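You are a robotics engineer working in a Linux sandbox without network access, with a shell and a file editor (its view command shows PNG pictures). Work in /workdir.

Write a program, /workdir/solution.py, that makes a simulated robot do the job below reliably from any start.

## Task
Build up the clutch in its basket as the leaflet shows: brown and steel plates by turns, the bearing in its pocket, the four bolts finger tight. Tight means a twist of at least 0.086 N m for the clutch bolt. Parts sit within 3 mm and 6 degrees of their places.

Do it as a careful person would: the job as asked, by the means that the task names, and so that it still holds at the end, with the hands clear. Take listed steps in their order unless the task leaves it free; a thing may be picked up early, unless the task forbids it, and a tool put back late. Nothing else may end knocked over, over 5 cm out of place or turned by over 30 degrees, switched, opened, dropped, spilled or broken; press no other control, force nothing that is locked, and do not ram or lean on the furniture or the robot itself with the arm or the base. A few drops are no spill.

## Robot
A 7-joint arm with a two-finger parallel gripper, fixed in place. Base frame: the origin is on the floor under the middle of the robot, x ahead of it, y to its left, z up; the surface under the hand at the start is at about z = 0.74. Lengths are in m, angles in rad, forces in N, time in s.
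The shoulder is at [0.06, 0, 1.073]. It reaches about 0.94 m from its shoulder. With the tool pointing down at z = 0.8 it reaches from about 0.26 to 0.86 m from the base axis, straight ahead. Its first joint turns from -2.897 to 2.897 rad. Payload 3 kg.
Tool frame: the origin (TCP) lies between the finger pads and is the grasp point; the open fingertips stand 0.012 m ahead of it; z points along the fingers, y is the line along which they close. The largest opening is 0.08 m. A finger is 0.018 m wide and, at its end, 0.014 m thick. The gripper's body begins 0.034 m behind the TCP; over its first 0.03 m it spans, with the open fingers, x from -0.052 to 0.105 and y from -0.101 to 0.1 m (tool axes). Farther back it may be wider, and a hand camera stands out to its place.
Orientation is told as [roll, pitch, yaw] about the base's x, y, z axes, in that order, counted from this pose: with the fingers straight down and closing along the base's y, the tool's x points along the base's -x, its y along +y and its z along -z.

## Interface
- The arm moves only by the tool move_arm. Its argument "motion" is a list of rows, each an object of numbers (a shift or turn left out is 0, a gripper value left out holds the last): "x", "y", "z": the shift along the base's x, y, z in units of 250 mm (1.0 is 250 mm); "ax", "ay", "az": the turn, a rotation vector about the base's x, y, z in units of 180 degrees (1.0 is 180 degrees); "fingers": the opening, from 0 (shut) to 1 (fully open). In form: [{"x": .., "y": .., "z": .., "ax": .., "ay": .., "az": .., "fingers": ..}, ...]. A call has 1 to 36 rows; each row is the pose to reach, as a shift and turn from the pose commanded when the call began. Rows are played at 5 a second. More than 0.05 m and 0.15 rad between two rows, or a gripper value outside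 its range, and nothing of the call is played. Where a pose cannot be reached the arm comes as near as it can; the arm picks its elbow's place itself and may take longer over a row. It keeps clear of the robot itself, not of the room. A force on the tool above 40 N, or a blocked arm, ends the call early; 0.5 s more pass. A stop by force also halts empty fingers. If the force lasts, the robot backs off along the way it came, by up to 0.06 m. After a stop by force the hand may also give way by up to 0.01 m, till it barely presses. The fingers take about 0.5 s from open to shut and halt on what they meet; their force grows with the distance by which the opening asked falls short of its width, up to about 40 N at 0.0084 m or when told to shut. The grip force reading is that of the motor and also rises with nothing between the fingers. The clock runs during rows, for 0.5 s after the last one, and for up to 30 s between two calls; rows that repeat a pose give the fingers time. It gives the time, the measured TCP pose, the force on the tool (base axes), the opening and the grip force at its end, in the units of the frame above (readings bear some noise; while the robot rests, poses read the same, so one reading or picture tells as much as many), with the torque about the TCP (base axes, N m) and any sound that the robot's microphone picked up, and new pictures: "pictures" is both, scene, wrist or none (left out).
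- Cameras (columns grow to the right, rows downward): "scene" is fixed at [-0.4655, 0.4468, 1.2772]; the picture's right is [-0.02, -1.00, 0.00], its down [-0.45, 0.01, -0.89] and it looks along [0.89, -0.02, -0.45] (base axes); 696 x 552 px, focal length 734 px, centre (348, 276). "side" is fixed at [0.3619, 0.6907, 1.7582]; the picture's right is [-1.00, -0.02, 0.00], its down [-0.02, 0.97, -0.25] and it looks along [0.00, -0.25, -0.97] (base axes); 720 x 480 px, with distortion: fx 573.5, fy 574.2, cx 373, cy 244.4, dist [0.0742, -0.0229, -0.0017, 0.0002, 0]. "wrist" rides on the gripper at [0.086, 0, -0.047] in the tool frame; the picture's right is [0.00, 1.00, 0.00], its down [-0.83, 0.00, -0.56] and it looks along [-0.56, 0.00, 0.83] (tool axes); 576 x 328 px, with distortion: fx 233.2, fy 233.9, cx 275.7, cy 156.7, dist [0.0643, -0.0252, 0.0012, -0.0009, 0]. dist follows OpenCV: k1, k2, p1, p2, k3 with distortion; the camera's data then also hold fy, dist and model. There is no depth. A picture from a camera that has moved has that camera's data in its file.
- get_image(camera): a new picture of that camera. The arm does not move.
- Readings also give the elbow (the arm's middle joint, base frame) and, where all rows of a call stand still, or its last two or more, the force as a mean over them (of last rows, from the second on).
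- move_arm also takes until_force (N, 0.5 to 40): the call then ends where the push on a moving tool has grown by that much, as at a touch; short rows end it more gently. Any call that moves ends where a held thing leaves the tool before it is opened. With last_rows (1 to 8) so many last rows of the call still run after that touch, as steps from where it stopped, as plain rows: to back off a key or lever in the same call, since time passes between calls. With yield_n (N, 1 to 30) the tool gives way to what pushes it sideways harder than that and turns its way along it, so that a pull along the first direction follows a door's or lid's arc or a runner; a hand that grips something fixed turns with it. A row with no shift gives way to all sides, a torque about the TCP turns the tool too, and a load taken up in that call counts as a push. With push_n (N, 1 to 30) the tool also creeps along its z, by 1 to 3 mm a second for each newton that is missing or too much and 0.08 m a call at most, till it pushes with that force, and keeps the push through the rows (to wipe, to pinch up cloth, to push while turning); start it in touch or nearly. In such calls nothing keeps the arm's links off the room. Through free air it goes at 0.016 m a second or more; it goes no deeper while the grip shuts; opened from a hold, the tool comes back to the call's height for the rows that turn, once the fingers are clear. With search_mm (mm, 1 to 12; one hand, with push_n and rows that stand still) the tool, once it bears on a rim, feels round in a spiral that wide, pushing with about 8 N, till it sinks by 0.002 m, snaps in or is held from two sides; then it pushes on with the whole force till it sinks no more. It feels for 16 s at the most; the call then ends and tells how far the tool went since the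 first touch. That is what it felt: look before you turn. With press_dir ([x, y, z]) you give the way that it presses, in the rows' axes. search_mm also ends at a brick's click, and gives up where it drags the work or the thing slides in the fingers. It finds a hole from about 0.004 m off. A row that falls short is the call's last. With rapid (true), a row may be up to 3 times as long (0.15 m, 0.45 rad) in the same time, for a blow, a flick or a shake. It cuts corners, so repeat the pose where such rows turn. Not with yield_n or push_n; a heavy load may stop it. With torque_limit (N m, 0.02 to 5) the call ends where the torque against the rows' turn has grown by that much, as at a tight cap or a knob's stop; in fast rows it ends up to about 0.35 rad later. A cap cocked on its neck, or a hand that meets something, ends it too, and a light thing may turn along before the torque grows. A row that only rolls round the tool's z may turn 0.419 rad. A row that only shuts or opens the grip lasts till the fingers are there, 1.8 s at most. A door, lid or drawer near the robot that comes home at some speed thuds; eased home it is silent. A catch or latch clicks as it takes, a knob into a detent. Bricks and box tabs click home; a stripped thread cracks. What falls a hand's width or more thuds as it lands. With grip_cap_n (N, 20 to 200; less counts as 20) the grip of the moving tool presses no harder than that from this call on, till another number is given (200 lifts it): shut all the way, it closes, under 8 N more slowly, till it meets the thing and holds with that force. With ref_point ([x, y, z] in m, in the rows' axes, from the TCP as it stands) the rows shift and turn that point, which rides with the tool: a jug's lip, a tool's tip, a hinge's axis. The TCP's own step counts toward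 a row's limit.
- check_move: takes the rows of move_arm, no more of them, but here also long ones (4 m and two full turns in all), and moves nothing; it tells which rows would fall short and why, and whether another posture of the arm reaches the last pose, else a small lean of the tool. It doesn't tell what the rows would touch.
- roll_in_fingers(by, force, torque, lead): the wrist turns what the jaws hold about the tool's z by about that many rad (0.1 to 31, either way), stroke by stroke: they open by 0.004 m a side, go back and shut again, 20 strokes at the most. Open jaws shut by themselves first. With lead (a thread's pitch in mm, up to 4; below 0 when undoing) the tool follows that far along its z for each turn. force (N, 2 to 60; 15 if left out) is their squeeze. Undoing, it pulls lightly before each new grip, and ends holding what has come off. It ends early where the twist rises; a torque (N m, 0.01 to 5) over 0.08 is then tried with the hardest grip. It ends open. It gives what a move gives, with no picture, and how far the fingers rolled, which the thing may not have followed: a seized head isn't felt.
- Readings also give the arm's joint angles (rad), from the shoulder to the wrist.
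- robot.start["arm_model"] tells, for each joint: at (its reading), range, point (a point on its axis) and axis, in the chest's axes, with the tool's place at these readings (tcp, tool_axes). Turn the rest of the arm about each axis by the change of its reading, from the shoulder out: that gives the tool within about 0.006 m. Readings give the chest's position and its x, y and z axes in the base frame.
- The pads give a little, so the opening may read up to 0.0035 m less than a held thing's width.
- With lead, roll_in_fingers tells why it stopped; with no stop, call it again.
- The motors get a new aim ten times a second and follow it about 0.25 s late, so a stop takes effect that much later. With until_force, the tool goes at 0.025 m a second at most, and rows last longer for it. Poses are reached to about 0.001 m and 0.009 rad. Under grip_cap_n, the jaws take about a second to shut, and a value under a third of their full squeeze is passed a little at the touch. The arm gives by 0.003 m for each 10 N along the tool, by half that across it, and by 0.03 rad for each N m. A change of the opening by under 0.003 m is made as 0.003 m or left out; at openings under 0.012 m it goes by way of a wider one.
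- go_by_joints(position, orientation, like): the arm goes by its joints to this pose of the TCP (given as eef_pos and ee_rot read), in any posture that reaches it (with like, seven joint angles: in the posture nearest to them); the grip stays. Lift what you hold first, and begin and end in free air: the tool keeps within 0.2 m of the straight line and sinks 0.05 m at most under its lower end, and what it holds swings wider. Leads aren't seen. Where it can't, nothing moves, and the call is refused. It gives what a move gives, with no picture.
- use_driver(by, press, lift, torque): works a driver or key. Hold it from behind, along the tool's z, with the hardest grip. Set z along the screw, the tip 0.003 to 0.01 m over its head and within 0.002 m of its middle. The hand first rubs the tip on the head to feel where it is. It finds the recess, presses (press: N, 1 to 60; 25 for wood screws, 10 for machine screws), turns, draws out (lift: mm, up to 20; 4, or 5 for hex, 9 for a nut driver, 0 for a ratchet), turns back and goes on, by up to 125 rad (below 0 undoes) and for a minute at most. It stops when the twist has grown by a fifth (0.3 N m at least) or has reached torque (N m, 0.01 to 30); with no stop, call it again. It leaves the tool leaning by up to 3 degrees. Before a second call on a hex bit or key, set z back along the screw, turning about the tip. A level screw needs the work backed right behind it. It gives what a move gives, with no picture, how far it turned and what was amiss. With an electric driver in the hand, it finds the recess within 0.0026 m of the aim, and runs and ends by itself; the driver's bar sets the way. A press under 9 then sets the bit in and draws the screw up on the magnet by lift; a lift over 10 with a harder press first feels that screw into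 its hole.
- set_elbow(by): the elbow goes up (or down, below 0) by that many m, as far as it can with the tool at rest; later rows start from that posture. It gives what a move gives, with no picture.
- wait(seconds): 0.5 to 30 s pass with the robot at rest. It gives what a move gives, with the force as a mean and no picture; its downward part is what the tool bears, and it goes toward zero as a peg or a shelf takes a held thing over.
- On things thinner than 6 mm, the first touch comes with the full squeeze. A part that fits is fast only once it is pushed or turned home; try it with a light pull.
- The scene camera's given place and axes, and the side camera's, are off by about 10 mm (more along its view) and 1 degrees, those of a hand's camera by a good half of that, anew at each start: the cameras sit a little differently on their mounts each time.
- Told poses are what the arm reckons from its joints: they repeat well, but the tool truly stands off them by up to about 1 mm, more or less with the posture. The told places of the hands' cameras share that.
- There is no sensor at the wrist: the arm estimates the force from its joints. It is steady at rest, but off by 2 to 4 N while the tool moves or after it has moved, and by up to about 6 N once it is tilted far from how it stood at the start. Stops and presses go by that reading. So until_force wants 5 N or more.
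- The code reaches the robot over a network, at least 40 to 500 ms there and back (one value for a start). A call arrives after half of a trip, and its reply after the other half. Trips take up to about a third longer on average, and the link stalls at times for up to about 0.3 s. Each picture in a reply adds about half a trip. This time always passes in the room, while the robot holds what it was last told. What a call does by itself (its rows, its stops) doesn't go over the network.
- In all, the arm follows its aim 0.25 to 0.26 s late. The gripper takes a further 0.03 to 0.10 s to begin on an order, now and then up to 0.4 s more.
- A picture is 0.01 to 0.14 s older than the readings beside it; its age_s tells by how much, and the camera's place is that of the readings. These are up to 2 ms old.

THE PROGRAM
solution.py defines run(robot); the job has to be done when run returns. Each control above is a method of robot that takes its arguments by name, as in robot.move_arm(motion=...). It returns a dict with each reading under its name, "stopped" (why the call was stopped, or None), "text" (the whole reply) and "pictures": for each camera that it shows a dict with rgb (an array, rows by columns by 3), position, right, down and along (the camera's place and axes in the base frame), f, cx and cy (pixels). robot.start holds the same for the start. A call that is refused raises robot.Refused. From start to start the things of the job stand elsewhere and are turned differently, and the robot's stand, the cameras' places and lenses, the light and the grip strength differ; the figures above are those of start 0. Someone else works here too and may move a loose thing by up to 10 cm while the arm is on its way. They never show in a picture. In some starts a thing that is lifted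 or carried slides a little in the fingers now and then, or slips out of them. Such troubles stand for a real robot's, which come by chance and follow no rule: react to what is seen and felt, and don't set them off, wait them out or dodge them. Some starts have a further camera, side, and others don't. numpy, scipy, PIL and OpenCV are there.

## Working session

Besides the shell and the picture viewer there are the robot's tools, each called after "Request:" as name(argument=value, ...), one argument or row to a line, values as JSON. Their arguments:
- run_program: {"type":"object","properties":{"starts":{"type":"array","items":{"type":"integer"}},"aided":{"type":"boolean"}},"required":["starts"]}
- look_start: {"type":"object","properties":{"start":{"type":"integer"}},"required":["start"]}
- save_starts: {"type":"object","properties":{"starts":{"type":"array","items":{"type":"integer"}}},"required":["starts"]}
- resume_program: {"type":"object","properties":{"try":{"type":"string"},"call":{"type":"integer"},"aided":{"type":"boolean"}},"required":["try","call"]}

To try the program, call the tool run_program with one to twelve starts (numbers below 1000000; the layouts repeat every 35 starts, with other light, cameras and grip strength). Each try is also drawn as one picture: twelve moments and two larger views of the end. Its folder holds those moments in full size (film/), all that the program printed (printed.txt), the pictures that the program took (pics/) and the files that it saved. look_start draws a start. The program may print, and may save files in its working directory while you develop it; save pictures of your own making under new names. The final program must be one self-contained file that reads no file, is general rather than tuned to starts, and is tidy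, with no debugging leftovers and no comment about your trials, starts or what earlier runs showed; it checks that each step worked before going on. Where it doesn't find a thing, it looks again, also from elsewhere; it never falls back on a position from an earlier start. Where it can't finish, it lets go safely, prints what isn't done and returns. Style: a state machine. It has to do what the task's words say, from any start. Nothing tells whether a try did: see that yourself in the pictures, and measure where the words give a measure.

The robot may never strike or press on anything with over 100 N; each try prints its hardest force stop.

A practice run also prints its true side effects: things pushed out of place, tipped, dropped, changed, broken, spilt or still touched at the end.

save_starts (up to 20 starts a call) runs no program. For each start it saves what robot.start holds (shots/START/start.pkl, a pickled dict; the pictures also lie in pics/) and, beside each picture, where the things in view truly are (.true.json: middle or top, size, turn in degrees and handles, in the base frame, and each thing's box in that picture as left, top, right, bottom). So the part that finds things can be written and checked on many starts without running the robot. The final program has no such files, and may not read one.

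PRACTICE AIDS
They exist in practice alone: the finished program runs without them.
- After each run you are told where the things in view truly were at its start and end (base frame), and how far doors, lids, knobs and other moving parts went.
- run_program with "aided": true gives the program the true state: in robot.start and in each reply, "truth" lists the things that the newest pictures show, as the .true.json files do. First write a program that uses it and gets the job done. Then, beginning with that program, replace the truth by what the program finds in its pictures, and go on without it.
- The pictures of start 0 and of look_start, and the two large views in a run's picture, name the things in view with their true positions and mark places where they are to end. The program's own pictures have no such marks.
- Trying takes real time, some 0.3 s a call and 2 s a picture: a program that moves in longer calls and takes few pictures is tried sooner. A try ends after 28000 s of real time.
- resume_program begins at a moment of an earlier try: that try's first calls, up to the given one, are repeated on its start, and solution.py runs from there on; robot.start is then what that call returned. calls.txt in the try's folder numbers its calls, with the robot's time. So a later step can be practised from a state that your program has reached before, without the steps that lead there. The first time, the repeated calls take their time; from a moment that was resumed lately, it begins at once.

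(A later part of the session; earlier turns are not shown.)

```bash
cd /workdir/dev; cat src/h_find.py; cat src/i_grasp.py
```

```text
# ----------------------------------------------------------- finding parts

RAIL_TOP, RAIL_INNER, RAIL_OUTER, RACK_FLOOR = 10 * MM, 23 * MM, 29 * MM, 3.5 * MM


def spot(bench, views, kind, around=None):
    """The places at which the views show the colour of a kind, the likeliest first."""
    centre, half = (bench.basket.p, BENCH_HALF) if around is None else (around, kind.radius + 0.04)
    scores = []
    for height in (7 * MM, 21 * MM) if kind is BOLT else (10 * MM,):
        frame = Pose([*centre[:2], bench.height + height], bench.basket.R)
        plan = Plan(frame, half, half, 1.5 * MM)
        radii = length(plan.grid(kind.radius + 0.012, kind.radius + 0.012))
        beyond = np.maximum(kind.inner - radii, radii - kind.radius)
        face, border = beyond <= 0, (beyond > 2 * MM) & (beyond < 10 * MM)
        total, weight = 0, 1e-3
        for view in views:
            colours, seen = view.colours_at(plan.points)
            seen &= apart(plan.points, bench.basket.p) > 0.058
            seen &= bench.lies_behind(plan.points, view.camera.p)
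            likeness, ground = kind.colour(colours), np.maximum(colours.green(), colours.wood())
            trust = plan.means(1, seen, face) ** 4 * unit(view.camera.p - plan.points)[..., 2] ** 6
            contrast = plan.means(likeness, seen, face) - plan.means(likeness, seen, border)
            total += trust * contrast * plan.means(0.3 + 0.7 * ground, seen, border)
            weight += trust
        scores.append(total / weight * bench.holds(plan.points))
    score = np.max(scores, axis=0)
    peaks = score == ndimage.maximum_filter(score, int(1.2 * kind.radius / plan.cell) + 5)
    peaks &= (score > 0.12) & (apart(plan.points, bench.basket.p) > 0.063)
    return list(plan.points[peaks][np.argsort(-score[peaks])])


def on_its_side(place, towards, rise=0.0):
    """A slender part whose top points `towards` a heading and whose foot rises by an angle."""
    return Pose(place, turn(Z * towards) @ turn(Y * (np.pi / 2 + rise)))


def postures(kind, ground):
    """The poses in which a part may rest around a point of the bench, and their doubt."""
    headings = np.arange(12) * 30 * DEG
    if kind is BOLT:
        on_head, on_tip = ([on_its_side(ground + Z * 7.4 * MM - level(h) * 4.5 * MM, h, rise * DEG)
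                            for h in headings] for rise in (11, -14))
        return [(on_head, spread(3, 0.1, 0.3, 15)),
                ([Pose(ground + Z * BOLT_RACK_TOP)], spread(3, 0.5, 1, 1)),
                ([Pose(ground + Z * BOLT_TOP, kind.turned_over.R)], spread(3, 0.7, 1, 1)),
                ([pose.shifted(Z * 1.5 * MM) for pose in on_tip], spread(3, 1.5, 3, 15)),
                ([pose.shifted(Z * 4 * MM) for pose in on_head], spread(3, 3, 10, 15))]
    if kind is SPRING:
        lying = [on_its_side(ground + Z * kind.radius, h) for h in headings[:6]]
        return [(lying, spread(3, 0.5, 1, 15)),
                ([Pose(ground + Z * kind.foot)], spread(3, 0.3, 0.3, 1))]
    yaws = np.arange(0, 2 * np.pi / kind.symmetry, 15 * DEG) if kind.symmetry else [0]
    flat = [flat_pose(ground + Z * (kind.foot + height), yaw)
            for yaw in yaws for height in (0, RAIL_TOP)]
    tilt = np.arctan(RAIL_TOP / (1.4 * kind.radius))
    tilted = [Pose(ground + Z * (kind.foot + 0.7 * RAIL_TOP), turn(level(h) * tilt) @ turn(Z * yaw))
              for yaw in yaws for h in headings[::2]]
    groups = [(flat, spread(3, 0.7, 0.4, 8)), (tilted, spread(3, 3, 5, 8))]
    if kind is LIFTER:
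        groups += [([pose @ kind.turned_over for pose in poses], doubt) for poses, doubt in groups]
    if kind is BEARING:
        middle = ground + Z * kind.radius
        on_edge = [on_its_side(middle + level(h) * 5 * MM, h) for h in headings[:6]]
        groups.append((on_edge, spread(4, 0.7, 1, 15)))
    return groups


def tell_faces(views, fit, covers):
    """The lifter's fit, or that with its faces changed if the pocket's rim speaks for it."""
    def evidence(fit):
        rim = fit_shape(views, POCKET, fit.pose, spread(0.2, 0.2, 0.3, 0.3), (1.5,), covers)
        print(f"   pocket {rim.quality:.2f} n {rim.count} q {fit.quality:.2f} tilt {fit.pose.tilt / DEG:.0f}")  #DEV
        return (rim.quality - 0.2) * rim.count

    other = fit_shape(views, LIFTER.shape, fit.pose @ LIFTER.turned_over, spread(1, 1, 2, 2),
                      (2, 1.5), covers)
    return max((fit, other), key=evidence)


def measure(bench, views, kind, place):
    """The fit of the part that the views show near a place; None if there is none."""
    places = sorted(spot(bench, views, kind, place), key=lambda p: apart(p, place) > 0.02)
    if not places:
        return None
    options, best = dict(covers=bench.covers, colour=kind.body_colour), None
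    for guesses, doubt in postures(kind, np.r_[places[0][:2], bench.height]):
        rough = best_fit(views, kind.shape, guesses, doubt, (7, 4, 2.5), **options)
        fit = fit_shape(views, kind.shape, rough.pose, doubt, (3, 2, 1.5), **options)
        if best is None or fit.quality > best.quality + 0.04:
            best = fit
    if kind is LIFTER and best.quality > kind.quality:
        best = tell_faces(views, best, bench.covers)
    print(f"   measure {kind.name} q {best.quality:.2f} at {bench.basket.inverse()(best.pose.p) * 1e3} tilt {best.pose.tilt / DEG:.1f}")  #DEV
    behind = best.pose.p + bench.basket.R[:, 0] * min(kind.radius / 2, 7 * MM)
    on_bench = bench.holds(best.pose.p) and bench.holds(behind)
    return best if on_bench and best.quality > kind.quality else None


def sight(bench, kind, count):
    """The poses of up to `count` parts that the overview shows, the easiest first."""
    fits = []
    for place in spot(bench, bench.overview, kind)[:7]:
        showing = [view for view in bench.overview if view.shows(view.project(place[None]))[0]]
        showing.sort(key=lambda view: length(view.camera.p - place))
        fit = measure(bench, showing[:2], kind, place) if showing else None
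        if fit is not None and all(apart(fit.pose.p, other.pose.p) > kind.radius for other in fits):
            fits.append(fit)
    best = sorted(fits, key=lambda fit: -fit.quality)[:count]
    return sorted((fit.pose for fit in best), 
                  key=lambda pose: apart(pose.p, SHOULDER) + 0.15 * (pose.tilt > 3 * DEG))


def all_turns(kind):
    """Turns of a part, some 25 degrees apart, that look unlike each other."""
    one_sided = kind in (LIFTER, BOLT)
    yaws = np.arange(0, 360 / kind.symmetry, 22.5) * DEG if kind.symmetry else [0]
    for tilt in np.arange(0, 181 if one_sided else 91, 22.5) * DEG:
        count = max(round(14 * np.sin(tilt)), 1)
        for k, yaw in itertools.product(range(count), yaws):
            yield turn(level(2 * np.pi * k / count) * tilt) @ turn(Z * yaw)


def stray_guesses(bench, views, kind):
    """Poses on and around the basket in which a part's edges would part its colour from others.

    The views are thrown into one grid of the room, where they agree on true surfaces.
    """
    cell = 1.25 * MM if kind.radius < 20 * MM else 2.3 * MM
    plan = Plan(bench.basket, 0.11, 0.11, cell)
    layers = [plan.points + Z * height for height in np.arange(0, 0.105, cell)]
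    free = np.dstack([bench.distance(layer, bench.built) > -kind.radius / 3 for layer in layers])
    likeness = np.zeros(free.shape, np.float32)
    for view, (k, layer) in itertools.product(views, enumerate(layers)):
        colours, seen = view.colours_at(layer)
        likeness[..., k] += kind.colour(colours) * seen
    size = [fft.next_fast_len(count + 8, real=True) for count in free.shape]
    spectrum, found = fft.rfftn(likeness, size), []
    for R in all_turns(kind):
        stencil = np.zeros(size, np.float32)
        for side in (1, -1):
            probes = (kind.shape.points - side * cell * kind.shape.sides) @ R.T
            np.add.at(stencil, tuple(np.round(-probes / cell).astype(int).T), side)
        score = fft.irfftn(spectrum * fft.rfftn(stencil), size)
        score = score[tuple(map(slice, free.shape))] * free
        i, j, k = np.unravel_index(score.argmax(), score.shape)
        found.append((score.max(), Pose(layers[k][i, j], bench.basket.R @ R)))
    return [pose for _, pose in sorted(found, key=lambda guess: -guess[0])[:40]]


def find_stray(bench, views, kind):
    """The fit of a part that has fallen on or against the basket; None if there is none."""
    def best_fits(guesses):
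        fits = [fit_shape(views, kind.shape, guess, spread(4, 4, 10, 10), (7, 5, 3, 2, 1.5),
                          bench.built, kind.body_colour) for guess in guesses]
        fits = [fit for fit in fits if fit.count > 0.8 * len(kind.shape.points)
                and np.mean(bench.distance(fit.pose(kind.shape.points), bench.built) < -MM) < 0.3]
        return sorted(fits, key=lambda fit: -fit.quality)[:3]

    poses = [fit.pose for fit in best_fits(stray_guesses(bench, views, kind))]
    if kind is LIFTER:
        poses += [pose @ kind.turned_over for pose in poses]
    steps = np.vstack([np.zeros(6), np.eye(6), -np.eye(6)]) * spread(4, 4, 12, 12)
    for fit in best_fits(pose.nudged(step) for pose in poses for step in steps)[:1]:
        print(f"   stray {kind.name} q {fit.quality:.2f} n {fit.count} at {bench.basket.inverse()(fit.pose.p) * 1e3} tilt {fit.pose.tilt / DEG:.1f}")  #DEV
        if fit.quality > 0.95 * kind.quality:
            return tell_faces(views, fit, bench.built) if kind is LIFTER else fit
    return None


def measure_hold(view, kind, hold):
    """The fit of a held part in tool axes; it may have slid or turned between the pads."""
    doubt = np.array([1.5 * MM, 0.7 * MM, 1.5 * MM, 1 * DEG, 2.5 * DEG, 1.5 * DEG])
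    slid = [hold.nudged(np.array([x * MM, 0, z * MM, 0, pitch * DEG, 0]))
            for x, z, pitch in itertools.product((-5, 0, 5), (-2, 2, 6), (-10, 0, 10))]
    same, other = (best_fit([view], kind.shape, guesses, doubt, colour=kind.body_colour)
                   for guesses in ([hold], slid))
    print(f"   hold same {same.quality:.2f} n {same.count} other {other.quality:.2f} n {other.count} {other.pose.step_from(hold) * 1e3}")  #DEV
    has_slid = same.quality < 0.95 * kind.quality and other.quality > same.quality + 0.15
    return other if has_slid else same


def height_over_seat(bench, views, seat):
    """How far above its seat the views show a part; None if they do not show it there."""
    kind, seated = seat.kind, bench.basket @ flat_pose(seat.place)
    guesses = [seated.shifted(Z * z * MM) for z in np.arange(-5, 16)]
    fit = best_fit(views, kind.shape, guesses, spread(0.5, 0.5, 0.3, 0.5), (2, 1.5),
                   bench.covers[3:] if kind.ring else (), Colours.red if kind is SPRING else None)
    print(f"   seated q {fit.quality:.2f} n {fit.count} off {fit.pose.step_from(seated) * 1e3}")  #DEV
    if kind.ring and face_likeness(bench, views, kind, seated) < 0.45:
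        return None
    least = kind.quality * (0.75 if kind.ring or kind is PRESSURE else 1)    # the wall shades these
    return fit.pose.p[2] - seated.p[2] if fit.quality > least else None


def face_likeness(bench, views, kind, pose):
    """How far the face of a plate in the basket has the colour of its kind."""
    face, likeness = pose(arc(39.5 * MM, count=48)[:, 0]), []
    for view in views:
        colours, seen = view.colours_at(face)
        for solid in bench.covers[3:]:
            seen &= ~solid.hides(face, view.camera.p)
        likeness += list((colours.wood() if kind is BROWN else 1 - colours.wood())[seen])
    print(f"   face {np.mean(likeness or [0]):.2f} n {len(likeness)}")  #DEV
    return np.mean(likeness or [0])


def find_rack(bench, views, part):
    """The pose of the rack under a plate, with x along its rails; None if it lies on none."""
    plan = Plan(flat_pose([*part.p[:2], bench.height + RAIL_TOP]), 0.12, 0.12, 1.5 * MM)
    points, evidence = part.inverse()(plan.points), 0
    for view in views:
        ray = part.inverse()(view.camera.p) - points
        radii = length(points - ray * points[..., 2:] / ray[..., 2:])    # in the plate's plane
        colours, seen = view.colours_at(plan.points)
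        bare = np.maximum(colours.green(), colours.black()) * (1 - colours.wood())
        seen &= np.abs(radii - 0.0395) >= 0.0075
        evidence += (colours.wood() - colours.brown() - 2 * bare) * seen / len(views)
    patch, best = plan.grid(0.06, 0.06), (0.1, None)
    for yaw in np.arange(0, 180, 3) * DEG:
        along, across, _ = np.moveaxis(np.abs(patch @ turn(Z * yaw)), -1, 0)
        inside = ramp(along, 0.046, 0.044) * ramp(across - RAIL_OUTER, MM, -MM)
        score = plan.means(evidence, np.ones_like(evidence), inside)
        score *= (length(plan.local) < 0.075) & (np.abs(plan.local @ level(yaw + np.pi / 2)) < 0.06)
        if score.max() > best[0]:
            place = plan.points.reshape(-1, 3)[score.argmax()]
            best = score.max(), flat_pose(place - Z * RAIL_TOP, yaw)
    if best[1] is not None: print(f"   rack {best[0]:.2f} at {bench.basket.inverse()(best[1].p) * 1e3} yaw {wrap(best[1].yaw - bench.basket.yaw, np.pi) / DEG:.0f}")  #DEV
    return best[1]


def known_rack(bench, part):
    """The rack into which a small part has fallen; None if it is in none."""
    within = [0.07, RAIL_INNER, 2 * RAIL_TOP]
    racks = (rack for rack in bench.racks if all(np.abs(rack.inverse()(part.p)) < within))
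    return next(racks, None)


def rack_solids(rack):
    """The rails and the floor of a rack, if there is one."""
    spans = [(-RAIL_OUTER, -RAIL_INNER, RAIL_TOP), (RAIL_INNER, RAIL_OUTER, RAIL_TOP),
             (-RAIL_OUTER, RAIL_OUTER, RACK_FLOOR)]
    return [block((-1, a, -1), (1, b, top)).placed(rack) for a, b, top in spans if rack]


# ---------------------------------------------------------------- planning

LEANS = np.array([0, 10, -10, 20, -20, 30, 38, 45, 52]) * DEG
TURNS = np.arange(-180, 180, 15) * DEG
MOST_LEAN = 80 * DEG       # of a hand just above the bench
MOST_TILT = 81 * DEG       # from which a part still tips face up
UPSIDE_DOWN = 150 * DEG
PRESS = 3 * MM             # takes tips that are planned 2 mm over a support down onto it
DETOUR = 3.0               # the cost of putting a part down and taking it anew


@dataclass
class Grasp:
    hold: Pose         # the part's pose in tool axes
    room: float        # the opening on the way in
    width: float       # the opening at which the fingers meet the part
    cost: float
    final: bool        # whether it is exact enough to set the part in
    press: float = 0   # how much further the tips go, to rest on what the part lies on

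    @property
    def shut(self):
        """The opening to ask for in order to hold the part."""
        return 50 * MM if self.room < self.width else 0


def pinch(point, yaw, lean, depth):
    """The hand whose pads meet at a point, with their lowest corner `depth` under it."""
    slant, side, R = max(abs(lean), 1e-3), 1 if lean >= 0 else -1, hand_turn(yaw, lean)
    near = -depth * np.tan(slant)
    far = min(depth / np.tan(slant), FINGER_WIDTH / np.cos(slant) + near)
    corner = point - depth * Z + side * level(yaw) * (near + far) / 2
    return Pose(corner - R @ [-side * FINGER_WIDTH / 2, 0, FINGERTIP], R)


def upright_grasps(kind):
    """Grasps from above, on a part that stands or lies flat."""
    turns = 8 if kind is LIFTER else 16 if kind.ring else 24
    depths = [(0, 0, 0), (1.5, 0.7, 0), (3, 2.7, 0)]         # rise, cost, press
    if kind.ring:                  # the fingers' backs slip off the thin plates unless they go deep
        depths[2:] = [(4.5, 3.5, PRESS)] if kind is BROWN else []
    for k, lean, (rise, risk, press) in itertools.product(range(turns), LEANS, depths):
        if press and lean:
            continue
        yaw, aligned = 2 * np.pi * k / turns, k * kind.symmetry % turns == 0
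        room, width, final = kind.room, kind.width, True
        if kind.ring:
            final = aligned and lean == 0
            width = width if final else 42 * MM
        elif kind is LIFTER and aligned:       # between its arms
            final = abs(lean) < 15 * DEG
        elif kind is LIFTER:                   # over their ends
            room, width = 78 * MM, 68 * MM
        shifts = (0,) if lean < 35 * DEG else (0, 5, 10, 15) if kind.ring else (0, 3)
        if kind is BEARING and lean == 0:
            shifts = 0, 4, -4, 8, -8, 11, -11
        for shift in shifts:
            point = Z * (kind.tips + (rise + 4) * MM) + level(yaw) * shift * MM
            cost = 2 * abs(lean) + risk + 0.3 * abs(shift) + 0.5 * (not aligned)
            yield Grasp(pinch(point, yaw, lean, 4 * MM).inverse(), room, width, cost,
                        final and (kind.ring or abs(shift) < 5), press)


def band_grasps(kind):
    """Grasps across the band of a ring, which only serve to move it."""
    x, y, _ = kind.shape.points.T
    band = x[(x > 0) & (np.abs(y) < FINGER_WIDTH / 2)]
    ways = [(lean, kind.tips, 0.6 + 2 * abs(lean), 0) for lean in LEANS]   # lean, tips, cost, press
    ways.append((0, 2 * MM - kind.foot, 3, PRESS))
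    for k, side, (lean, tips, cost, press) in itertools.product(range(8), (1, -1), ways):
        point = level(k * 45 * DEG) * (band.min() + band.max()) / 2 + Z * (tips + 4 * MM)
        hand = pinch(point, (k * 45 + side * 90) * DEG, lean, 4 * MM)
        yield Grasp(hand.inverse(), np.ptp(band) + 8 * MM, np.ptp(band), cost, False, press)


def lying_grasps(kind, part, floor):
    """Grasps on a slender part that lies on its side: to stand it up, or only to move it."""
    towards, points = heading(part.axis), part(kind.shape.points)
    ground = max(floor, points[:, 2].min() - MM)
    thick = part(Z * (5 * MM if kind is BOLT else 0))
    upside_down = part.tilt > UPSIDE_DOWN
    for rise in (0, 2.5):
        depth = thick[2] - ground - (1.5 + rise) * MM
        for lean in () if upside_down else (-12 * DEG, -20 * DEG):
            tool = pinch(part(Z * 7.5 * MM), towards + np.pi, lean, depth)
            yield Grasp(tool.inverse() @ part, kind.room, kind.width, abs(lean) + 0.4 * rise, True)
        leans = [-20 * DEG] if upside_down else LEANS[:7]
        for k, lean, shift in itertools.product(range(24), leans, (0, 4, -4, 7, -7)):
            yaw = towards + k * 15 * DEG
            closing = level(yaw + np.pi / 2)
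            extent = (points - thick) @ closing
            point = thick + closing * (extent.max() + extent.min()) / 2 + level(yaw) * shift * MM
            cost = abs(lean) + 0.4 * rise + 0.025 * shift ** 2 + abs(np.sin(k * 30 * DEG)) \
                + 0.5 * abs(np.sin(k * 15 * DEG))
            yield Grasp(pinch(point, yaw, lean, depth).inverse() @ part, np.ptp(extent) + 6 * MM,
                        np.ptp(extent), cost, False)


def righting_lean(hold):
    """The lean of the hand at which the part that it holds is level and face up."""
    return wrap(np.arctan2(hold.axis[0], -hold.axis[2]) - 150 * DEG) + 150 * DEG


def righting_grasps(kind, part):
    """Grasps on a flat part that is on edge or face down, with which it can be tipped face up.

    It must not come to stand above the fingers, on which it would stay hooked.
    """
    if kind is LIFTER:        # where, across what, how wide: an arm, two arms, or the arms' ends
        ways = [(reach * MM * level(angle), level(angle + np.pi / 2), width * MM)
                for reach, first, width in ((22, 45, 18.5), (17.6, 0, 54), (0, 45, 68))
                for angle in (first + 90 * np.arange(4)) * DEG]
    else:
        ways = [(ORIGIN, unit(np.cross(Z @ part.R, Z)), kind.width)]
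    for (point, across, width), side, lean, depth in itertools.product(
            ways, (1, -1), np.array([-25, -20, -10, 0, 20]) * DEG, (1.8, 4, 8)):
        across = side * part.R @ across
        hand = pinch(ORIGIN, heading(across) - np.pi / 2, lean, depth * MM)
        hand = Pose(part(point - Z * kind.foot / 2), swing(hand.R[:, 1], across)) @ hand
        hold = hand.inverse() @ part
        short = max(righting_lean(hold) - MOST_LEAN, 0)
        if hold.p[0] < 12 * MM or short > MOST_TILT:
            cost = 2 * short + lean + 1 / depth + 3 * abs(across[2]) + DETOUR * (short > MOST_TILT)
            yield Grasp(hold, width + 10 * MM, width, cost + 30 * (hold.p[0] + 0.022), False)


def obstruction(bench, tool, opening, views, rack=None):
    """The cost of what may be in the way of the hand; infinite where something surely is."""
    body, fingers = with_forearm(tool), tool(finger_points(opening))
    if min(body[:, 2].min() - 0.01, fingers[:, 2].min() - 0.6 * MM) < bench.height \
            or bench.distance(body).min() < 4 * MM \
            or bench.distance(fingers, bench.built).min() < 1.2 * MM:
        return np.inf
    body, fingers = (points[bench.among_things(points)] for points in (body, fingers))
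    doubt = np.sum(1 - bench.emptiness(body[None])) * 3 if len(body) else 0
    if len(fingers):
        unseen = 1 - bench.emptiness(fingers[None], views)[0]
        if rack is not None:
            gap = np.min([np.ones(len(fingers))] + [s.distance(fingers) for s in rack], axis=0)
            unseen *= np.clip(1 - gap / (1.5 * MM), 0, 3)
        doubt += np.sum(unseen)
    return 8 * doubt / (doubt + 4) + doubt / 20


def twist_cost(tool):
    """Prefers the middle of the last joint's range, and a level hand that comes from the right."""
    twist, lean = twist_of(tool), angle_between(tool.axis, -Z)
    if lean < 65 * DEG:
        return 0.1 * abs(twist - 45 * DEG) + 0.5 * (not within_reach(tool, 8 * MM))
    return abs(twist + 80 * DEG) if twist < -45 * DEG or lean < 82 * DEG else np.inf


def plan_release(bench, seats, hold, opening, margin):
    """The cheapest way to set a held part in: cost, seat, and its pose when it is let go."""
    choices, points = [], np.vstack([HAND_BODY, finger_points(opening)])
    for rank, seat in enumerate(seats):
        turns = seat.kind.symmetry or 24
        for k in range(turns):
            part = bench.basket @ flat_pose(seat.place, 2 * np.pi * k / turns)
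            tool = part @ hold.inverse()
            threaded = seat.kind is BOLT and seat is not BORE
            if within_reach(tool) and not (threaded and angle_between(tool.axis, -Z) > 5 * DEG):
                choices.append((twist_cost(tool) + 0.5 * rank, seat, part, tool))
    best = np.inf, None, None
    for cost, seat, part, tool in sorted(choices, key=lambda choice: choice[0]):
        if cost >= best[0]:
            break
        solids, lowest = bench.placed(seat.obstacles), with_forearm(tool, points)
        for lift in np.arange(0, seat.guided - seat.place[2] - margin, MM):
            placed = lowest + Z * lift
            headroom = placed[:, 2].min() - bench.height - 0.022
            if min(bench.distance(placed, solids).min(), headroom) > margin:
                beside = min(solid.distance(placed).min() for solid in solids[-len(POSTS):])
                total = cost + 0.03 * lift / MM + 0.2 * max(3 - beside / MM, 0)
                if total < best[0]:
                    best = total, seat, part.shifted(Z * lift)
                break
    return best


def plan_grasp(bench, views, kind, part, rack, seats, avoid):
    """The cheapest grasp on a part that is unlike those to avoid; None if there is none."""
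    if kind.slender and part.tilt > 45 * DEG:
        grasps = list(lying_grasps(kind, part, bench.height))
    else:
        grasps = list(upright_grasps(kind)) if part.tilt < 75 * DEG else []
        if kind in (LIFTER, BEARING) and part.tilt > 35 * DEG:
            grasps += righting_grasps(kind, part)
        if kind.ring:
            grasps += band_grasps(kind)
    choices = []
    for grasp in grasps:
        tool = part @ grasp.hold.inverse()
        if within_reach(tool):
            tried = sum(length(tool.step_from(old) / spread(10, 10, 15, 15)) < 1 for old in avoid)
            cost = grasp.cost + twist_cost(tool) + 1.5 * tried + DETOUR * (not grasp.final)
            choices.append((cost, grasp, tool))
    solids = rack_solids(rack) if kind.ring or rack else None
    least, best = np.inf, None
    for cost, grasp, tool in sorted(choices, key=lambda choice: choice[0]):
        if cost >= least:
            break
        openings = (grasp.room, grasp.width) if kind.ring else (grasp.room,)
        if kind is not PRESSURE:
            cost += max(obstruction(bench, tool, opening, views, solids) for opening in openings)
        elif obstruction(bench, tool, grasp.room, views) == np.inf:
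            continue
        if grasp.final and cost < least:
            fitting = plan_release(bench, seats, grasp.hold, max(openings), MM)[0]
            grasp.final = fitting < np.inf
            cost += fitting if grasp.final else DETOUR
        if cost < least:
            least, best = cost, grasp
    if best is not None:  #DEV
        tool = part @ best.hold.inverse()  #DEV
        print(f"   grasp cost {least:.2f} own {best.cost:.2f} final {best.final} twist {twist_of(tool) / DEG:.0f} lean {angle_between(tool.axis, -Z) / DEG:.0f} r {apart(tool.p, SHOULDER) * 1e3:.0f} yaw {wrap(heading(-tool.R[:, 0]) - bench.basket.yaw) / DEG:.0f} room {best.room * 1e3:.0f} obstruction {obstruction(bench, tool, best.room, views, solids):.2f} tips {(tool(finger_points(best.room))[:, 2].min() - bench.height) * 1e3:.1f}")  #DEV
    return best


def free_places(bench, radius):
    """Points of the bench with nothing around them, in easy reach; the best first."""
    plan = Plan(bench.basket, 0.2, 0.2, 3 * MM)
    layers = [bench.emptiness(plan.points + Z * height * MM) for height in (2, 7, 12, 20)]
    bare = ndimage.median_filter(np.min(layers, axis=0), 3) > 0.5
    room = ndimage.distance_transform_edt(np.pad(bare, 1))[1:-1, 1:-1] * plan.cell - radius
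    score = np.minimum(room, 0.03) - np.maximum(apart(plan.points, SHOULDER) - 0.68, 0) \
        + 0.2 * np.minimum(length(plan.local), 0.14)
    peaks = (score == ndimage.maximum_filter(score, 9)) & (room > 0)
    return plan.points[peaks][np.argsort(-score[peaks])][:14]


def rest_postures(kind, part, hold):
    """How a held part may be left: demerit, turn, height over the bench, and the room it needs.

    What the hand cannot bring level is stood so that it tips face up.
    """
    def hanging(lean):
        hand = Pose(ORIGIN, hand_turn(0, lean))
        pose = hand @ hold
        lowest = min(pose(kind.shape.points)[:, 2].min(),
                     hand(HAND_BODY)[:, 2].min() - CLUTTER - 3 * MM)
        return 10 * pose.tilt, pose.R, pose.p[2] - lowest, 0.02

    lean = righting_lean(hold)
    if kind is BOLT and part.tilt > UPSIDE_DOWN:      # off its head, to fall on its side
        yield hanging(lean - 125 * DEG)
    elif kind.slender and part.tilt > 45 * DEG:
        yield 0, part.R, part.p[2] - part(kind.shape.points)[:, 2].min(), 0.02
    elif kind in (LIFTER, BEARING) and lean > MOST_LEAN + MOST_TILT:
        yield 0, turn(Z * part.yaw) @ kind.turned_over.R, 0, kind.radius + 0.008
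    elif kind in (LIFTER, BEARING) and lean > 56 * DEG:
        for most in MOST_LEAN - np.array([0, 5, 10]) * DEG:
            if lean - most <= MOST_TILT:
                yield hanging(min(lean - 45 * DEG, most))
    else:
        yield 0, turn(Z * part.yaw), kind.foot, kind.radius + 0.008


def places_on_bench(bench, kind, part, hold):
    """Poses in which a held part may be left on the bare bench, with their demerit."""
    for demerit, R, height, room in rest_postures(kind, part, hold):
        for (rank, place), angle in itertools.product(enumerate(free_places(bench, room)), TURNS):
            yield (demerit + 0.4 * rank,
                   Pose([*place[:2], bench.height + height], turn(Z * angle) @ R))


def places_on_racks(bench, kind, grasp, plates):
    """Poses in which a held plate lies squarely on a rack, clear of the other plates."""
    fingers = grasp.hold.inverse()(np.r_[finger_points(grasp.room), finger_points(grasp.width)])
    fingers = fingers[fingers[:, 2] < max(fingers[:, 2].min() + MM, 0)]
    floor = box_points((-0.042, 0.042), (-0.015, 0.015), (2 * MM, 2 * MM), gap=0.03)
    for rack, along in itertools.product(bench.racks, np.arange(-0.09, 0.1, 0.015)):
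        rest = rack @ Pose(X * along)
        if bench.emptiness(rest(floor)[None]).max() < 0.5 \
                and all(apart(rest.p, plate.p) > 0.11 for plate in plates):
            for angle in TURNS:
                pose = rest.shifted(Z * (RAIL_TOP + kind.foot)).spun(angle)
                gaps = [rail.distance(pose(fingers)) for rail in rack_solids(rack)]
                if np.min(gaps) > -0.5 * MM:
                    yield 4 * abs(along) + 0.5 * abs(np.sin(4 * angle)), pose


def plan_put_down(bench, kind, part, grasp, plates):
    """A pose in which to put a part down so that it is easy to take; None if there is none.

    It should be near, and not across the basket.
    """
    least, best = np.inf, None
    for cost, pose in places_on_racks(bench, kind, grasp, plates) if kind.ring \
            else places_on_bench(bench, kind, part, grasp.hold):
        hands = [pose @ grasp.hold.inverse()]
        if kind.ring:
            bearing = bearing_of(pose.p)
            hands.append(Pose(pose.p + level(bearing) * 0.02, hand_turn(bearing)))
        if kind.slender and pose.tilt > 45 * DEG:
            hands.append(pinch(pose.p, heading(pose.axis) + np.pi, -12 * DEG, 5 * MM))
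            cost += 3 * twist_cost(hands[1])
        way = np.linspace(part.p, pose.p, 20)
        cost += twist_cost(hands[0]) + 5 * apart(part.p, pose.p)
        cost += 2 * (apart(way, bench.basket.p).min() < 0.06 + kind.radius / 2)
        if cost < least and all(within_reach(hand) and bench.has_room(with_forearm(hand))
                                for hand in hands):
            least, best = cost, pose
    return best
```

```bash
cd /workdir/dev; cat src/g_bench.py; cat src/c_parts.py
```

```text
# --------------------------------------------------------------- the bench

BENCH_HALF = 0.3                   # of the area around the basket that holds the parts
CLUTTER = 27 * MM                  # no rack or loose part stands higher
BOLT_RACK_TOP = 15.5 * MM
NO_POINTS = np.zeros((0, 3))
CALIBRATION_VIEWS = [(0.2, 0, 0), (0.15, -90, 0), (0.15, 0, 0), (0.16, 0, -0.3),   # distance,
                     (0.15, 90, 0), (0.125, 90, 0.55), (0.15, 180, 0)]             # twist, lean


class Bench:
    """What is known of the work place.  Its axes are the basket's, x away from the robot."""

    def __init__(self, basket):
        self.overview, self.views = [], []     # pictures of all of it, and the latest ones
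        self.racks = []                        # poses of the racks on which plates were found
        self.front, self.back = -BENCH_HALF, 0.19              # its edge, the leaflet's foot,
        self.right, self.left = -BENCH_HALF, BENCH_HALF        # and the leaflet's sides
        self.basket, self.height = basket, basket.p[2]
        self.covers = self.placed(BASKET.solids)
        self.bulk = self.placed(BASKET_BULK)                          # the clutch at its largest
        self.built = self.placed(BASKET_BULK[:-1] + BASKET_POSTS)     # and as it is now

    def placed(self, solids):
        return [solid.placed(self.basket) for solid in solids]

    def from_leaflet(self, x, y, z):
        """How far points are from the leaflet that leans at the back, and from its neighbours."""
        beside = np.minimum(np.maximum(self.right - y, y - self.left), BENCH_HALF - np.abs(y))
        return np.maximum((self.back - x) * np.cos(20 * DEG) + z * np.sin(20 * DEG), beside)

    def holds(self, points):
        """Whether points are over the bench."""
        x, y, _ = np.moveaxis(self.basket.inverse()(points), -1, 0)
        return (x > self.front) & (np.abs(y) < BENCH_HALF) & (self.from_leaflet(x, y, 0) > 0.004)

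    def lies_behind(self, points, eye):
        """Whether points are seen against the bench, and not against the floor or the leaflet."""
        rays = points - eye
        return self.holds(eye + rays * (self.height - eye[2]) / rays[..., 2:])

    def distance(self, points, solids=None):
        """How far points are from the basket and from the leaflet."""
        leaflet = self.from_leaflet(*np.moveaxis(self.basket.inverse()(points), -1, 0))
        return np.min([leaflet] + [solid.distance(points) for solid in solids or self.bulk], axis=0)

    def clearance(self, points):
        """How far points are from everything that stands or may stand on the bench."""
        return np.minimum(self.distance(points), points[..., 2] - self.height - CLUTTER)

    def among_things(self, points):
        """Whether points are where racks and loose parts may be."""
        x, _, z = np.moveaxis(self.basket.inverse()(points), -1, 0)
        return (x > self.front) & (z < CLUTTER)

    def has_room(self, points):
        """Whether points keep off the basket and the leaflet, and off what is beside the bench."""
        _, y, z = np.moveaxis(self.basket.inverse()(points), -1, 0)
        beside = (np.abs(y) > BENCH_HALF + 0.05) & (z < 0.1)
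        return self.distance(points).min() > 0.01 and not beside.any()

    def emptiness(self, points, views=None):
        """How surely points lie in free air: a picture shows bench or a low rack behind them."""
        over_racks = points[..., 2] > self.height + BOLT_RACK_TOP + 1.5 * MM
        looks = [view.colours_at(points) for view in views or self.overview + self.views]
        return np.max([seen * np.maximum(colours.green(), colours.wood() * over_racks)
                       for colours, seen in looks], axis=0)

    def find_ends(self):
        """Where the bare bench ends: at its edge in front and at the leaflet behind."""
        def nearest(marks, ends):
            ends &= np.abs(marks) > 0.1
            return (marks[ends & (marks < 0)].max(initial=-BENCH_HALF),
                    marks[ends & (marks > 0)].min(initial=BENCH_HALF))

        plan = Plan(self.basket, BENCH_HALF + 0.04, BENCH_HALF, 2 * MM)
        x, y, bare = plan.local[:, 0, 0], plan.local[0, :, 1], self.emptiness(plan.points)
        self.front, self.back = nearest(x, bare[:, np.abs(y) < 0.15].mean(axis=1) < 0.25)
        behind = (x > self.back + 0.025) & (x < self.back + 0.05)
        right, left = nearest(y, bare[behind].mean(axis=0) > 0.6)
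        self.right, self.left = right - 0.015, left + 0.015


class Pilot:
    """Takes the hand across the bench, clear of everything on it, and looks at things."""

    def __init__(self, arm, bench):
        self.arm, self.bench = arm, bench
        self.load = NO_POINTS     # points of what is held, in tool axes

    def bulk(self, opening):
        return np.vstack([HAND_BODY, finger_points(opening)[::3], self.load])

    def overfly(self, way, points):
        """Raises the poses of a way as far as they need; None if that is not enough."""
        lifts = np.arange(0, 0.13, 0.008)
        heights = []
        for pose in way:
            raised = with_forearm(pose, points) + lifts[:, None, None] * Z
            clear = self.bench.clearance(raised).min(axis=1) > 0.008
            if not clear.any():
                return None
            heights.append(pose.p[2] + lifts[clear.argmax()])
        rows = np.arange(len(way))
        fall = 0.015 * np.maximum(np.abs(rows - rows[:, None]) - 2, 0)
        heights = np.max(heights - fall, axis=1)
        return [Pose([*pose.p[:2], z], pose.R) for pose, z in zip(way, heights)]

    def path_to(self, goal, opening, drop=0.0):
        """Up, across and down to a goal: straight, or else turning over the bench's middle.

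        From the goal, the arm has to be able to go further down by `drop`.
        """
        start, points = self.arm.aim, self.bulk(max(opening, self.arm.opening))
        middle = self.bench.basket([-0.04, self.bench.basket.inverse()(goal.p)[1] / 2, 0.14])
        turning = [Pose(middle, turn(Z * (bearing_of(middle) - bearing_of(end.p)))
                        @ swing(end.axis, -Z) @ end.R) for end in (start, goal)]
        for stops in ([start, goal], [start, *turning, goal]):
            way = [start] + [pose for a, b in zip(stops, stops[1:]) for pose in route(a, b)]
            way = self.overfly(way, points)
            if way is not None:
                stops = [start, *way, goal]
                step = 0.02 if len(self.load) else 0.04
                path = [pose for a, b in zip(stops, stops[1:]) if length(b.step_from(a)) > 1e-6
                        for pose in pieces(a, b, step)] or [goal]
                if self.arm.can_follow(path + [goal.shifted(-Z * drop)]):
                    return path
        return None

    def follow(self, path, opening):
        if self.arm.play(path + path[-1:] * 3, opening):
            raise Setback(f"the arm was stopped on its way: {self.arm.reply['stopped']}")
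        self.arm.aim = self.arm.pose

    def approach(self, goal, drop, opening=None):
        """Goes to `drop` above a pose, with the fingers as given or unchanged."""
        path = self.path_to(goal.shifted(Z * drop), opening or 0, drop)
        if path is None:
            raise Setback("no clear way leads to where the hand has to go")
        self.follow(path, opening)

    def lower(self, drop):
        """Goes straight down till it touches something; tells how far short it stopped."""
        goal = self.arm.aim.shifted(-Z * drop)
        self.arm.move(goal, 3 * MM, rest=2, until_force=TOUCH)
        return self.arm.pose.p[2] - goal.p[2]

    def rise(self, lift):
        if self.arm.move(self.arm.aim.shifted(Z * lift), 0.01, rest=1):
            raise Setback(f"the hand was stopped on its way up: {self.arm.reply['stopped']}")

    def withdraw(self):
        """Goes straight up till the hand is free to open and to move off."""
        free = self.overfly([self.arm.pose], self.bulk(OPEN))
        self.rise(max(free[0].p[2] - self.arm.pose.p[2], 0.015) if free else 0.1)

    def straighten(self):
        """Brings the arm back to its usual posture if its shoulder has wound itself round."""
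        if abs(self.arm.reply["joint angles"][2]) > 1.4:
            middle = bearing_of(self.bench.basket.p)
            high = Pose(SHOULDER + 0.42 * level(middle), hand_turn(middle))
            self.approach(high, 0.0)
            self.arm.call("go_by_joints", position=high.p.tolist(), orientation=[0.0, 0.0, middle],
                          like=[middle, *self.arm.robot.start["joint angles"][1:6], 0.0])

    def viewpoints(self, target, distance, others, steep):
        """Poses that show a target, the best first: near, and unlike the other views."""
        mount, now, points = self.arm.mount, self.arm.aim, self.bulk(OPEN)
        choices = []
        for twist, lean, far in itertools.product(np.arange(-90, 181, 45) * DEG, (0, 0.3, 0.55),
                                                  (1, 1.25, 1.5)):
            R = hand_turn(bearing_of(target) + twist, lean)
            pose = Pose(target - R @ mount(Z * distance * far), R)
            camera = pose @ mount
            if within_reach(pose, 0.005) \
                    and self.bench.clearance(with_forearm(pose, points)).min() > 0.01:
                likeness = [angle_between(camera.axis, unit(target - v.camera.p)) for v in others]
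                hidden = any(s.hides(target[None], camera.p)[0] for s in self.bench.bulk
                             if s.distance(target) > 0)
                cost = (0.15 * abs(twist_of(pose) - twist_of(now)) + 2 * (far - 1) + 3 * hidden
                        + (1.5 * (0.55 - lean) if steep else 0.3 * lean)
                        + 2 * max(0.75 - min(likeness, default=1), 0))
                choices.append((cost, pose))
        return [pose for _, pose in sorted(choices, key=lambda choice: choice[0])]

    def look(self, target, distance=0.14, others=(), steep=False):
        for pose in self.viewpoints(target, distance, others, steep)[:12]:
            path = self.path_to(pose, OPEN)
            if path is not None:
                self.follow(path, OPEN)
                return self.snap()
        raise Setback("no viewpoint is within reach")

    def snap(self):
        view = self.arm.view()
        self.bench.views = self.bench.views[-7:] + [view]
        return view

    def survey(self, closely, places):
        """Takes pictures of the whole bench and of some places, from other sides than before."""
        rows, distance = ((-0.16, -0.02, 0.12), 0.18) if closely else ((-0.13, 0.09), 0.23)
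        across = np.linspace(1, -1, 4) * 0.22 if closely else np.linspace(1, -1, 3) * 0.18
        stations = [(x, y * (-1) ** k, 0) for k, x in enumerate(rows) for y in across]
        self.bench.overview = [self.look(point, distance, self.bench.overview, steep=True)
                               for point in [*self.bench.basket(stations), *places]]
        self.bench.views = []
        self.bench.find_ends()


def spot_basket(arm, height):
    """Yields likely poses of the basket, from the first picture and then from other places."""
    view = View(arm.robot.start["pictures"]["wrist"], arm.pose, arm.opening, arm.mount)
    first = bearing_of(arm.pose.p)
    for offset, reach in itertools.product((0, 0.4, -0.4, 0.8, -0.8), (0.55, 0.68)):
        score, basket = find_basket(view, height)
        if score > 0.15:
            quarters = np.round((bearing_of(basket.p) - basket.yaw) / (90 * DEG))
            yield basket.spun(quarters * 90 * DEG)
        place = [*SHOULDER[:2], height + 0.3] + reach * level(first + offset)
        goal = Pose(place, hand_turn(first + offset))
        arm.move(Pose([*arm.aim.p[:2], place[2]], arm.aim.R))
        arm.play(route(arm.aim, goal) + [goal] * 3)
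        view = arm.view()


def measure_basket(arm, basket):
    """The basket's exact pose, which also calibrates the camera; None if it is not there."""
    told, views, fits = arm.mount, [], []
    for tried, (distance, twist, lean) in enumerate(CALIBRATION_VIEWS):
        if tried - len(views) > 2:
            arm.mount = told
            return None
        R = hand_turn(bearing_of(basket.p) + twist * DEG, lean)
        goal = Pose(basket(Z * 0.035) - R @ arm.mount(Z * distance), R)
        arm.play(route(arm.aim, goal) + [goal] * 3, OPEN)
        view = arm.view()
        depths, reach = ((-12, 0, 12), 36) if len(views) < 3 else ((0,), 12)
        guesses = [basket.shifted(view.camera.axis * depth * MM) for depth in depths]
        guesses = [slide_onto_edges(view, BASKET, guess, reach) for guess in guesses]
        fit = best_fit([view], BASKET, guesses, spread(6, 6, 1, 2), (7, 5, 3, 2, 1.5))
        if fit.quality > 0.35:
            views, fits = views + [view], fits + [fit]
            arm.mount, basket = solve_mount(views, fits, arm.mount, basket, told)
    return basket


# ------------------------------------------------------- the clutch's parts

POSTS = 25 * MM * level((45 + 90 * np.arange(4)) * DEG)
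POST_RADIUS, POST_TOP = 5 * MM, 78.4 * MM
WALL_TOP, BEARING_TOP = 50 * MM, 85 * MM
BASE_HALF = 61.7 * MM
BOLT_TIP, BOLT_FLANGE, BOLT_TOP = -11.4 * MM, 1.5 * MM, 10.5 * MM   # from under the flange
ORIGIN = np.zeros(3)


def basket_shape():
    sides = repeated(4, mirrored(line((BASE_HALF, 20 * MM), (BASE_HALF, BASE_HALF), 10)))
    heads = repeated(4, arc(3.8 * MM, (54 * MM, 54 * MM, 0), count=8))
    walls = repeated(8, arc(51.1 * MM, start=12.5 * DEG, end=32.5 * DEG, count=7))
    tops = repeated(4, arc(POST_RADIUS, POSTS[0], count=14), hole(3.03 * MM, POSTS[0], 12))
    wall = block((0.0445, -0.0115, 0.02), (0.0495, 0.0115, 0.0495))
    solids = [prism(0.058, 0.008, 0.018), prism(0.0495, 0.018, 0.021), prism(0.031, 0.02, 0.04)]
    solids += [prism(4.5 * MM, 0.04, POST_TOP, post, 8) for post in POSTS]
    solids += [wall.placed(flat_pose(ORIGIN, (22.5 + 45 * k) * DEG)) for k in range(8)]
    rims = [(sides, 7.5 * MM, 1), (heads, 11.2 * MM, 1), (walls, WALL_TOP, 1),
            (walls, 19 * MM, -1), (tops, POST_TOP, 1)]
    return Shape(rims, [(post, POST_RADIUS, 0.052, POST_TOP) for post in POSTS], solids)


def brown_plate_shape():
    return Shape([(repeated(
        8, arc(45.8 * MM, start=11 * DEG, end=34 * DEG, count=6),
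        arc(33.4 * MM, start=45 * DEG, end=0, count=7),
        line((51.4 * MM, -6.9 * MM), (51.4 * MM, 6.9 * MM)),
        mirrored(line((46 * MM, -6.9 * MM), (51 * MM, -6.9 * MM), 3))), 0, 1)])


def steel_plate_shape():
    return Shape([(repeated(
        8, arc(45 * MM, end=45 * DEG, count=9),
        arc(33.7 * MM, start=35.5 * DEG, end=9.5 * DEG, count=5),
        line((30.2 * MM, 3.65 * MM), (30.2 * MM, -3.65 * MM), 3),
        mirrored(line((30.3 * MM, -3.65 * MM), (32.8 * MM, -3.65 * MM), 3))), 0, 1)])


def pressure_plate_shape():
    face = np.r_[arc(45.2 * MM, count=60), repeated(4, hole(5.5 * MM, POSTS[0]))]
    boss = np.r_[arc(12 * MM), hole(7 * MM)]
    return Shape([(face, 0, 1), (boss, 13.1 * MM, 1)], solids=[prism(11.3 * MM, 0, 13 * MM)])


def lifter_shape():
    end = 24.9 * MM * X
    arm = np.r_[arc(9.6 * MM, end, -90 * DEG, 90 * DEG, 10), hole(5.4 * MM, end, 12),
                mirrored(line((16 * MM, -9.6 * MM), (25 * MM, -9.6 * MM), 3))]
    face = repeated(4, arm @ turn(Z * 45 * DEG).T, arc(17.6 * MM, start=-0.2, end=0.2, count=3))
    return Shape([(np.r_[face, hole(13.2 * MM)], 0, 1), (hole(8.7 * MM), -4.2 * MM, 1),
                  (np.r_[face, hole(8.7 * MM)], -6 * MM, -1)])


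def bearing_shape():
    face = np.r_[arc(12.8 * MM), hole(10.7 * MM, count=24), arc(7.5 * MM, count=16), hole(4.7 * MM)]
    return Shape([(face, 0, 1), (face, -10 * MM, -1)])


def spring_shape():
    outer, inner = arc(8.2 * MM), hole(6.2 * MM)
    rims = [(np.r_[outer, inner], 11 * MM * up, up) for up in (1, -1)]
    return Shape(rims, [(ORIGIN, 8.27 * MM, -12 * MM, 12 * MM)], [prism(7.8 * MM, -0.011, 0.011)])


def bolt_shape():
    head, flange, shank = 6.6 * MM, 7.5 * MM, 2.6 * MM
    rims = [(arc(head), BOLT_TOP, 1), (arc(flange), BOLT_FLANGE - 0.5 * MM, 1),
            (arc(flange), 0, -1), (arc(2 * MM, count=12), BOLT_TIP, -1)]
    barrels = [(ORIGIN, head, BOLT_FLANGE, BOLT_TOP), (ORIGIN, shank, BOLT_TIP, 0)]
    solids = [prism(radius - 0.2 * MM, low, high) for _, radius, low, high in barrels]
    return Shape(rims, barrels, solids + [prism(flange - 0.3 * MM, 0, BOLT_FLANGE)], creases=False)


POCKET = Shape([(hole(13.2 * MM, count=24), 0, 1)])      # of the lifter
BASKET = basket_shape()
BASKET_FOOT = [block((-0.062, -0.062, -1), (0.062, 0.062, 0.008)), prism(0.0595, -1, 0.0195),
               *(prism(4.5 * MM, -1, 0.0115, 3.055 * post, 6) for post in POSTS)]
BASKET_POSTS = [prism(POST_RADIUS, -1, POST_TOP, post, 8) for post in POSTS]
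BASKET_BULK = [*BASKET_FOOT, prism(0.052, -1, WALL_TOP), prism(0.035, -1, 0.09)]
```

```bash
cd /workdir/dev; cat lg.sh ctx.sh resume.py done.py log.py; ls ../runs | tail -15; grep -n "" ../runs/039_start116/calls.txt | awk 'NR>=150 && NR<=215' | cut -c1-170
```

```text
#!/bin/bash
# lg.sh RUN : condensed log
r=$(ls -d /workdir/runs/$1* | awk '{print length, $0}' | sort -n | head -1 | cut -d' ' -f2)
grep -v -E '^   \[(t|view) ' $r/log.txt | grep -v -E '^(choose|examine|carry|check_hold|set_in|verify) t' | sed 's/  */ /g'
#!/bin/bash
# ctx.sh RUN PATTERN BEFORE AFTER [NTH] : log around a match
L=/workdir/runs/$1/log.txt
n=$(grep -n "$2" $L | sed -n "${5:-1}p" | cut -d: -f1)
sed -n "$((n-$3)),$((n+$4))p" $L | grep -v '\[view' | sed "s/  */ /g; s/real [0-9]* //; s/{'stops so far[^}]*}//; s/; the commanded pose.*//; s/ (the readings are.*//" | cut -c1-170
_run = run
def run(robot):
    r = robot.wait(seconds=0.5)
    r['pictures'] = robot.get_image(camera='wrist')['pictures']
    class R:
        start = r
        def __getattr__(self, k): return getattr(robot, k)
    _init, _find = Job.__init__, Job.find_basket
    def init(self, robot):
        _init(self, robot); self.todo = self.todo[DONE:UNTIL]
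    def find_basket(self):
        nxt = _find(self)
        for s in SEATS[:DONE]: self.bench.built += self.bench.placed(s.filled)
        self.bench.racks = [self.bench.basket @ flat_pose([x * MM, y * MM, 0]) for x, y in RACKS]
        return nxt
    Job.__init__, Job.find_basket = init, find_basket
    _run(R())
DONE, UNTIL, RACKS = 5, 99, ((-147,-2),(-120,-227),(-57,222),(-99,-227),(-131,222))
import pickle, time, traceback
LOG = []; T0 = time.time()
_out = open('log.txt', 'w')
say = print
def print(*a):
    say(*a, file=_out); _out.flush()
    if str(a[0]).startswith(('Setback', 'Not done', 'The ')): say(str(a[0]).split('; the comm')[0][:150], '(t %.0f)' % JOB.arm.reply['t'])
_view, _play = Arm.view, Arm.play
def _logged_view(self, in_hand=False):
    r = self.robot.get_image(camera="wrist")
    picture = r["pictures"]["wrist"]
    jpg = cv2.imencode('.jpg', picture['rgb'], [cv2.IMWRITE_JPEG_QUALITY, 95, cv2.IMWRITE_JPEG_SAMPLING_FACTOR, cv2.IMWRITE_JPEG_SAMPLING_FACTOR_444])[1]
    LOG.append(dict(picture, rgb=None, jpg=jpg, p=self.pose.p, R=self.pose.R, w=self.opening, truth=r.get('truth'), q=self.reply['joint angles'], t=self.reply['t'], mount=(self.mount.p, self.mount.R),
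                    hold=in_hand and (JOB.kind.name, JOB.grasp.hold.p, JOB.grasp.hold.R)))
    print('   [view %d]' % (len(LOG) - 1))
    return View(picture, Pose() if in_hand else self.pose, self.opening, self.mount)
def _logged_play(self, poses, opening=None, **options):
    stop = _play(self, poses, opening, **options)
    r = self.reply
    print('   [t %.1f real %.0f n%d p %s err %s F %s w %.1f g %.0f %s %s]' % (r['t'], time.time() - T0, len(poses), np.round(self.pose.p * 1e3, 1), np.round(self.pose.step_from(poses[-1]) * 1e3, 1), r['ft_force'] + r['ft_torque'][2:], self.opening * 1e3, r['grasp_force'], stop or '', {k: v for k, v in r.items() if k not in KEYS and k != 'mean force'} or ''))
    return stop
KEYS = {'stopped', 'text', 't', 'eef_pos', 'ee_rot', 'ft_force', 'ft_torque', 'gripper_width', 'grasp_force', 'joint angles', 'elbow', 'chest position', 'chest axes', 'pictures', 'truth', "joints allow a turn about the tool's z of", 'arm_model', 'stops so far'}
Arm.view, Arm.play = _logged_view, _logged_play
MIDDLE = {'brown plate': -1.5, 'steel plate': -1, 'pressure plate': 4, 'spring': 0, 'lifter plate': -3, 'bearing': -5, 'bolt': -0.9}
def _truth_of(job):
    truth = LOG[-1]['truth']
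    if not truth: return
    truth = truth if isinstance(truth, list) else sum((list(v) for v in truth.values()), [])
    mid = job.held(Z * MIDDLE[job.kind.name] * MM)
    near = min(truth, key=lambda x: length(np.array(x['centre']) - mid) + (job.kind.name.split()[0].replace('brown', 'friction') not in x['name']))
    d = np.array(near['centre']) - mid
    if length(d) < 0.02: print('   truly', job.kind.name, 'off', job.arm.pose.R.T @ d * 1e3, 'tilt', near.get('tilt', 0), 'thought %.0f' % (job.held.tilt / DEG))
_check_hold = Job.check_hold
def check_hold(self):
    self.arm.view(in_hand=True); _truth_of(self)
    return _check_hold(self)
Job.check_hold = check_hold
np.set_printoptions(suppress=True, linewidth=200, precision=2)
def dump(extra=None):
    pickle.dump(dict(views=LOG, extra=extra), open('log.pkl', 'wb'))
def run(robot):
    global JOB
    JOB = job = Job(robot)
    t0 = time.time()
    try:
        job.run()
    except Exception:
        print(traceback.format_exc()); say(traceback.format_exc()[-600:])
    finally:
        print('real time %.0f' % (time.time() - t0))
        dump(job.bench and (job.bench.basket.p, job.bench.basket.yaw, job.arm.mount.p, job.arm.mount.R))
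038_start96
038_start98
038_start99
039_start113
039_start114
039_start115
039_start116
039_start117
039_start118
039_start119
039_start120
039_start121
039_start122
039_start123
039_start136
150:150 326.0 s move_arm
151:151 326.4 s get_image
152:152 327.2 s check_move
153:153 330.2 s move_arm
154:154 330.7 s get_image
155:155 331.6 s check_move
156:156 339.8 s move_arm
157:157 346.7 s move_arm
158:158 347.1 s get_image
159:159 347.9 s check_move
160:160 350.9 s move_arm
161:161 351.4 s get_image
162:162 352.2 s check_move
163:163 355.1 s move_arm
164:164 355.6 s get_image
165:165 356.4 s check_move
166:166 359.4 s move_arm
167:167 359.9 s get_image
168:168 360.7 s check_move
169:169 364.5 s move_arm
170:170 364.9 s get_image
171:171 372.1 s check_move
172:172 374.9 s move_arm
173:173 375.3 s get_image
174:174 376.1 s check_move
175:175 378.8 s move_arm
176:176 379.3 s get_image
177:177 382.0 s check_move
178:178 387.0 s move_arm
179:179 387.5 s get_image
180:180 391.2 s move_arm
181:181 397.4 s move_arm
182:182 399.2 s move_arm
183:183 399.9 s check_move
184:184 406.2 s move_arm
185:185 406.8 s get_image
186:186 407.5 s get_image
187:187 411.2 s move_arm
188:188 416.2 s move_arm
189:189 417.8 s move_arm
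190:190 420.2 s move_arm
191:191 420.8 s check_move
192:192 422.8 s move_arm
193:193 423.2 s get_image
194:194 431.2 s check_move
195:195 435.2 s move_arm
196:196 435.6 s get_image
197:197 436.4 s check_move
198:198 439.2 s move_arm
199:199 439.6 s get_image
200:200 442.1 s check_move
201:201 445.9 s move_arm
202:202 446.4 s get_image
203:203 448.4 s move_arm
204:204 450.2 s move_arm
205:205 451.9 s move_arm
206:206 454.9 s move_arm
207:207 461.1 s move_arm
208:208 463.0 s move_arm
209:209 463.7 s check_move
210:210 470.9 s move_arm
211:211 471.4 s get_image
212:212 472.1 s get_image
213:213 474.3 s move_arm
214:214 476.1 s move_arm
215:215 480.5 s move_arm
```

```bash
cd /workdir/dev; grep -n "searched" -B6 -A14 ../runs/039_start116/printed.txt | cut -c1-200 | head -120
```

```text
(no output)
```

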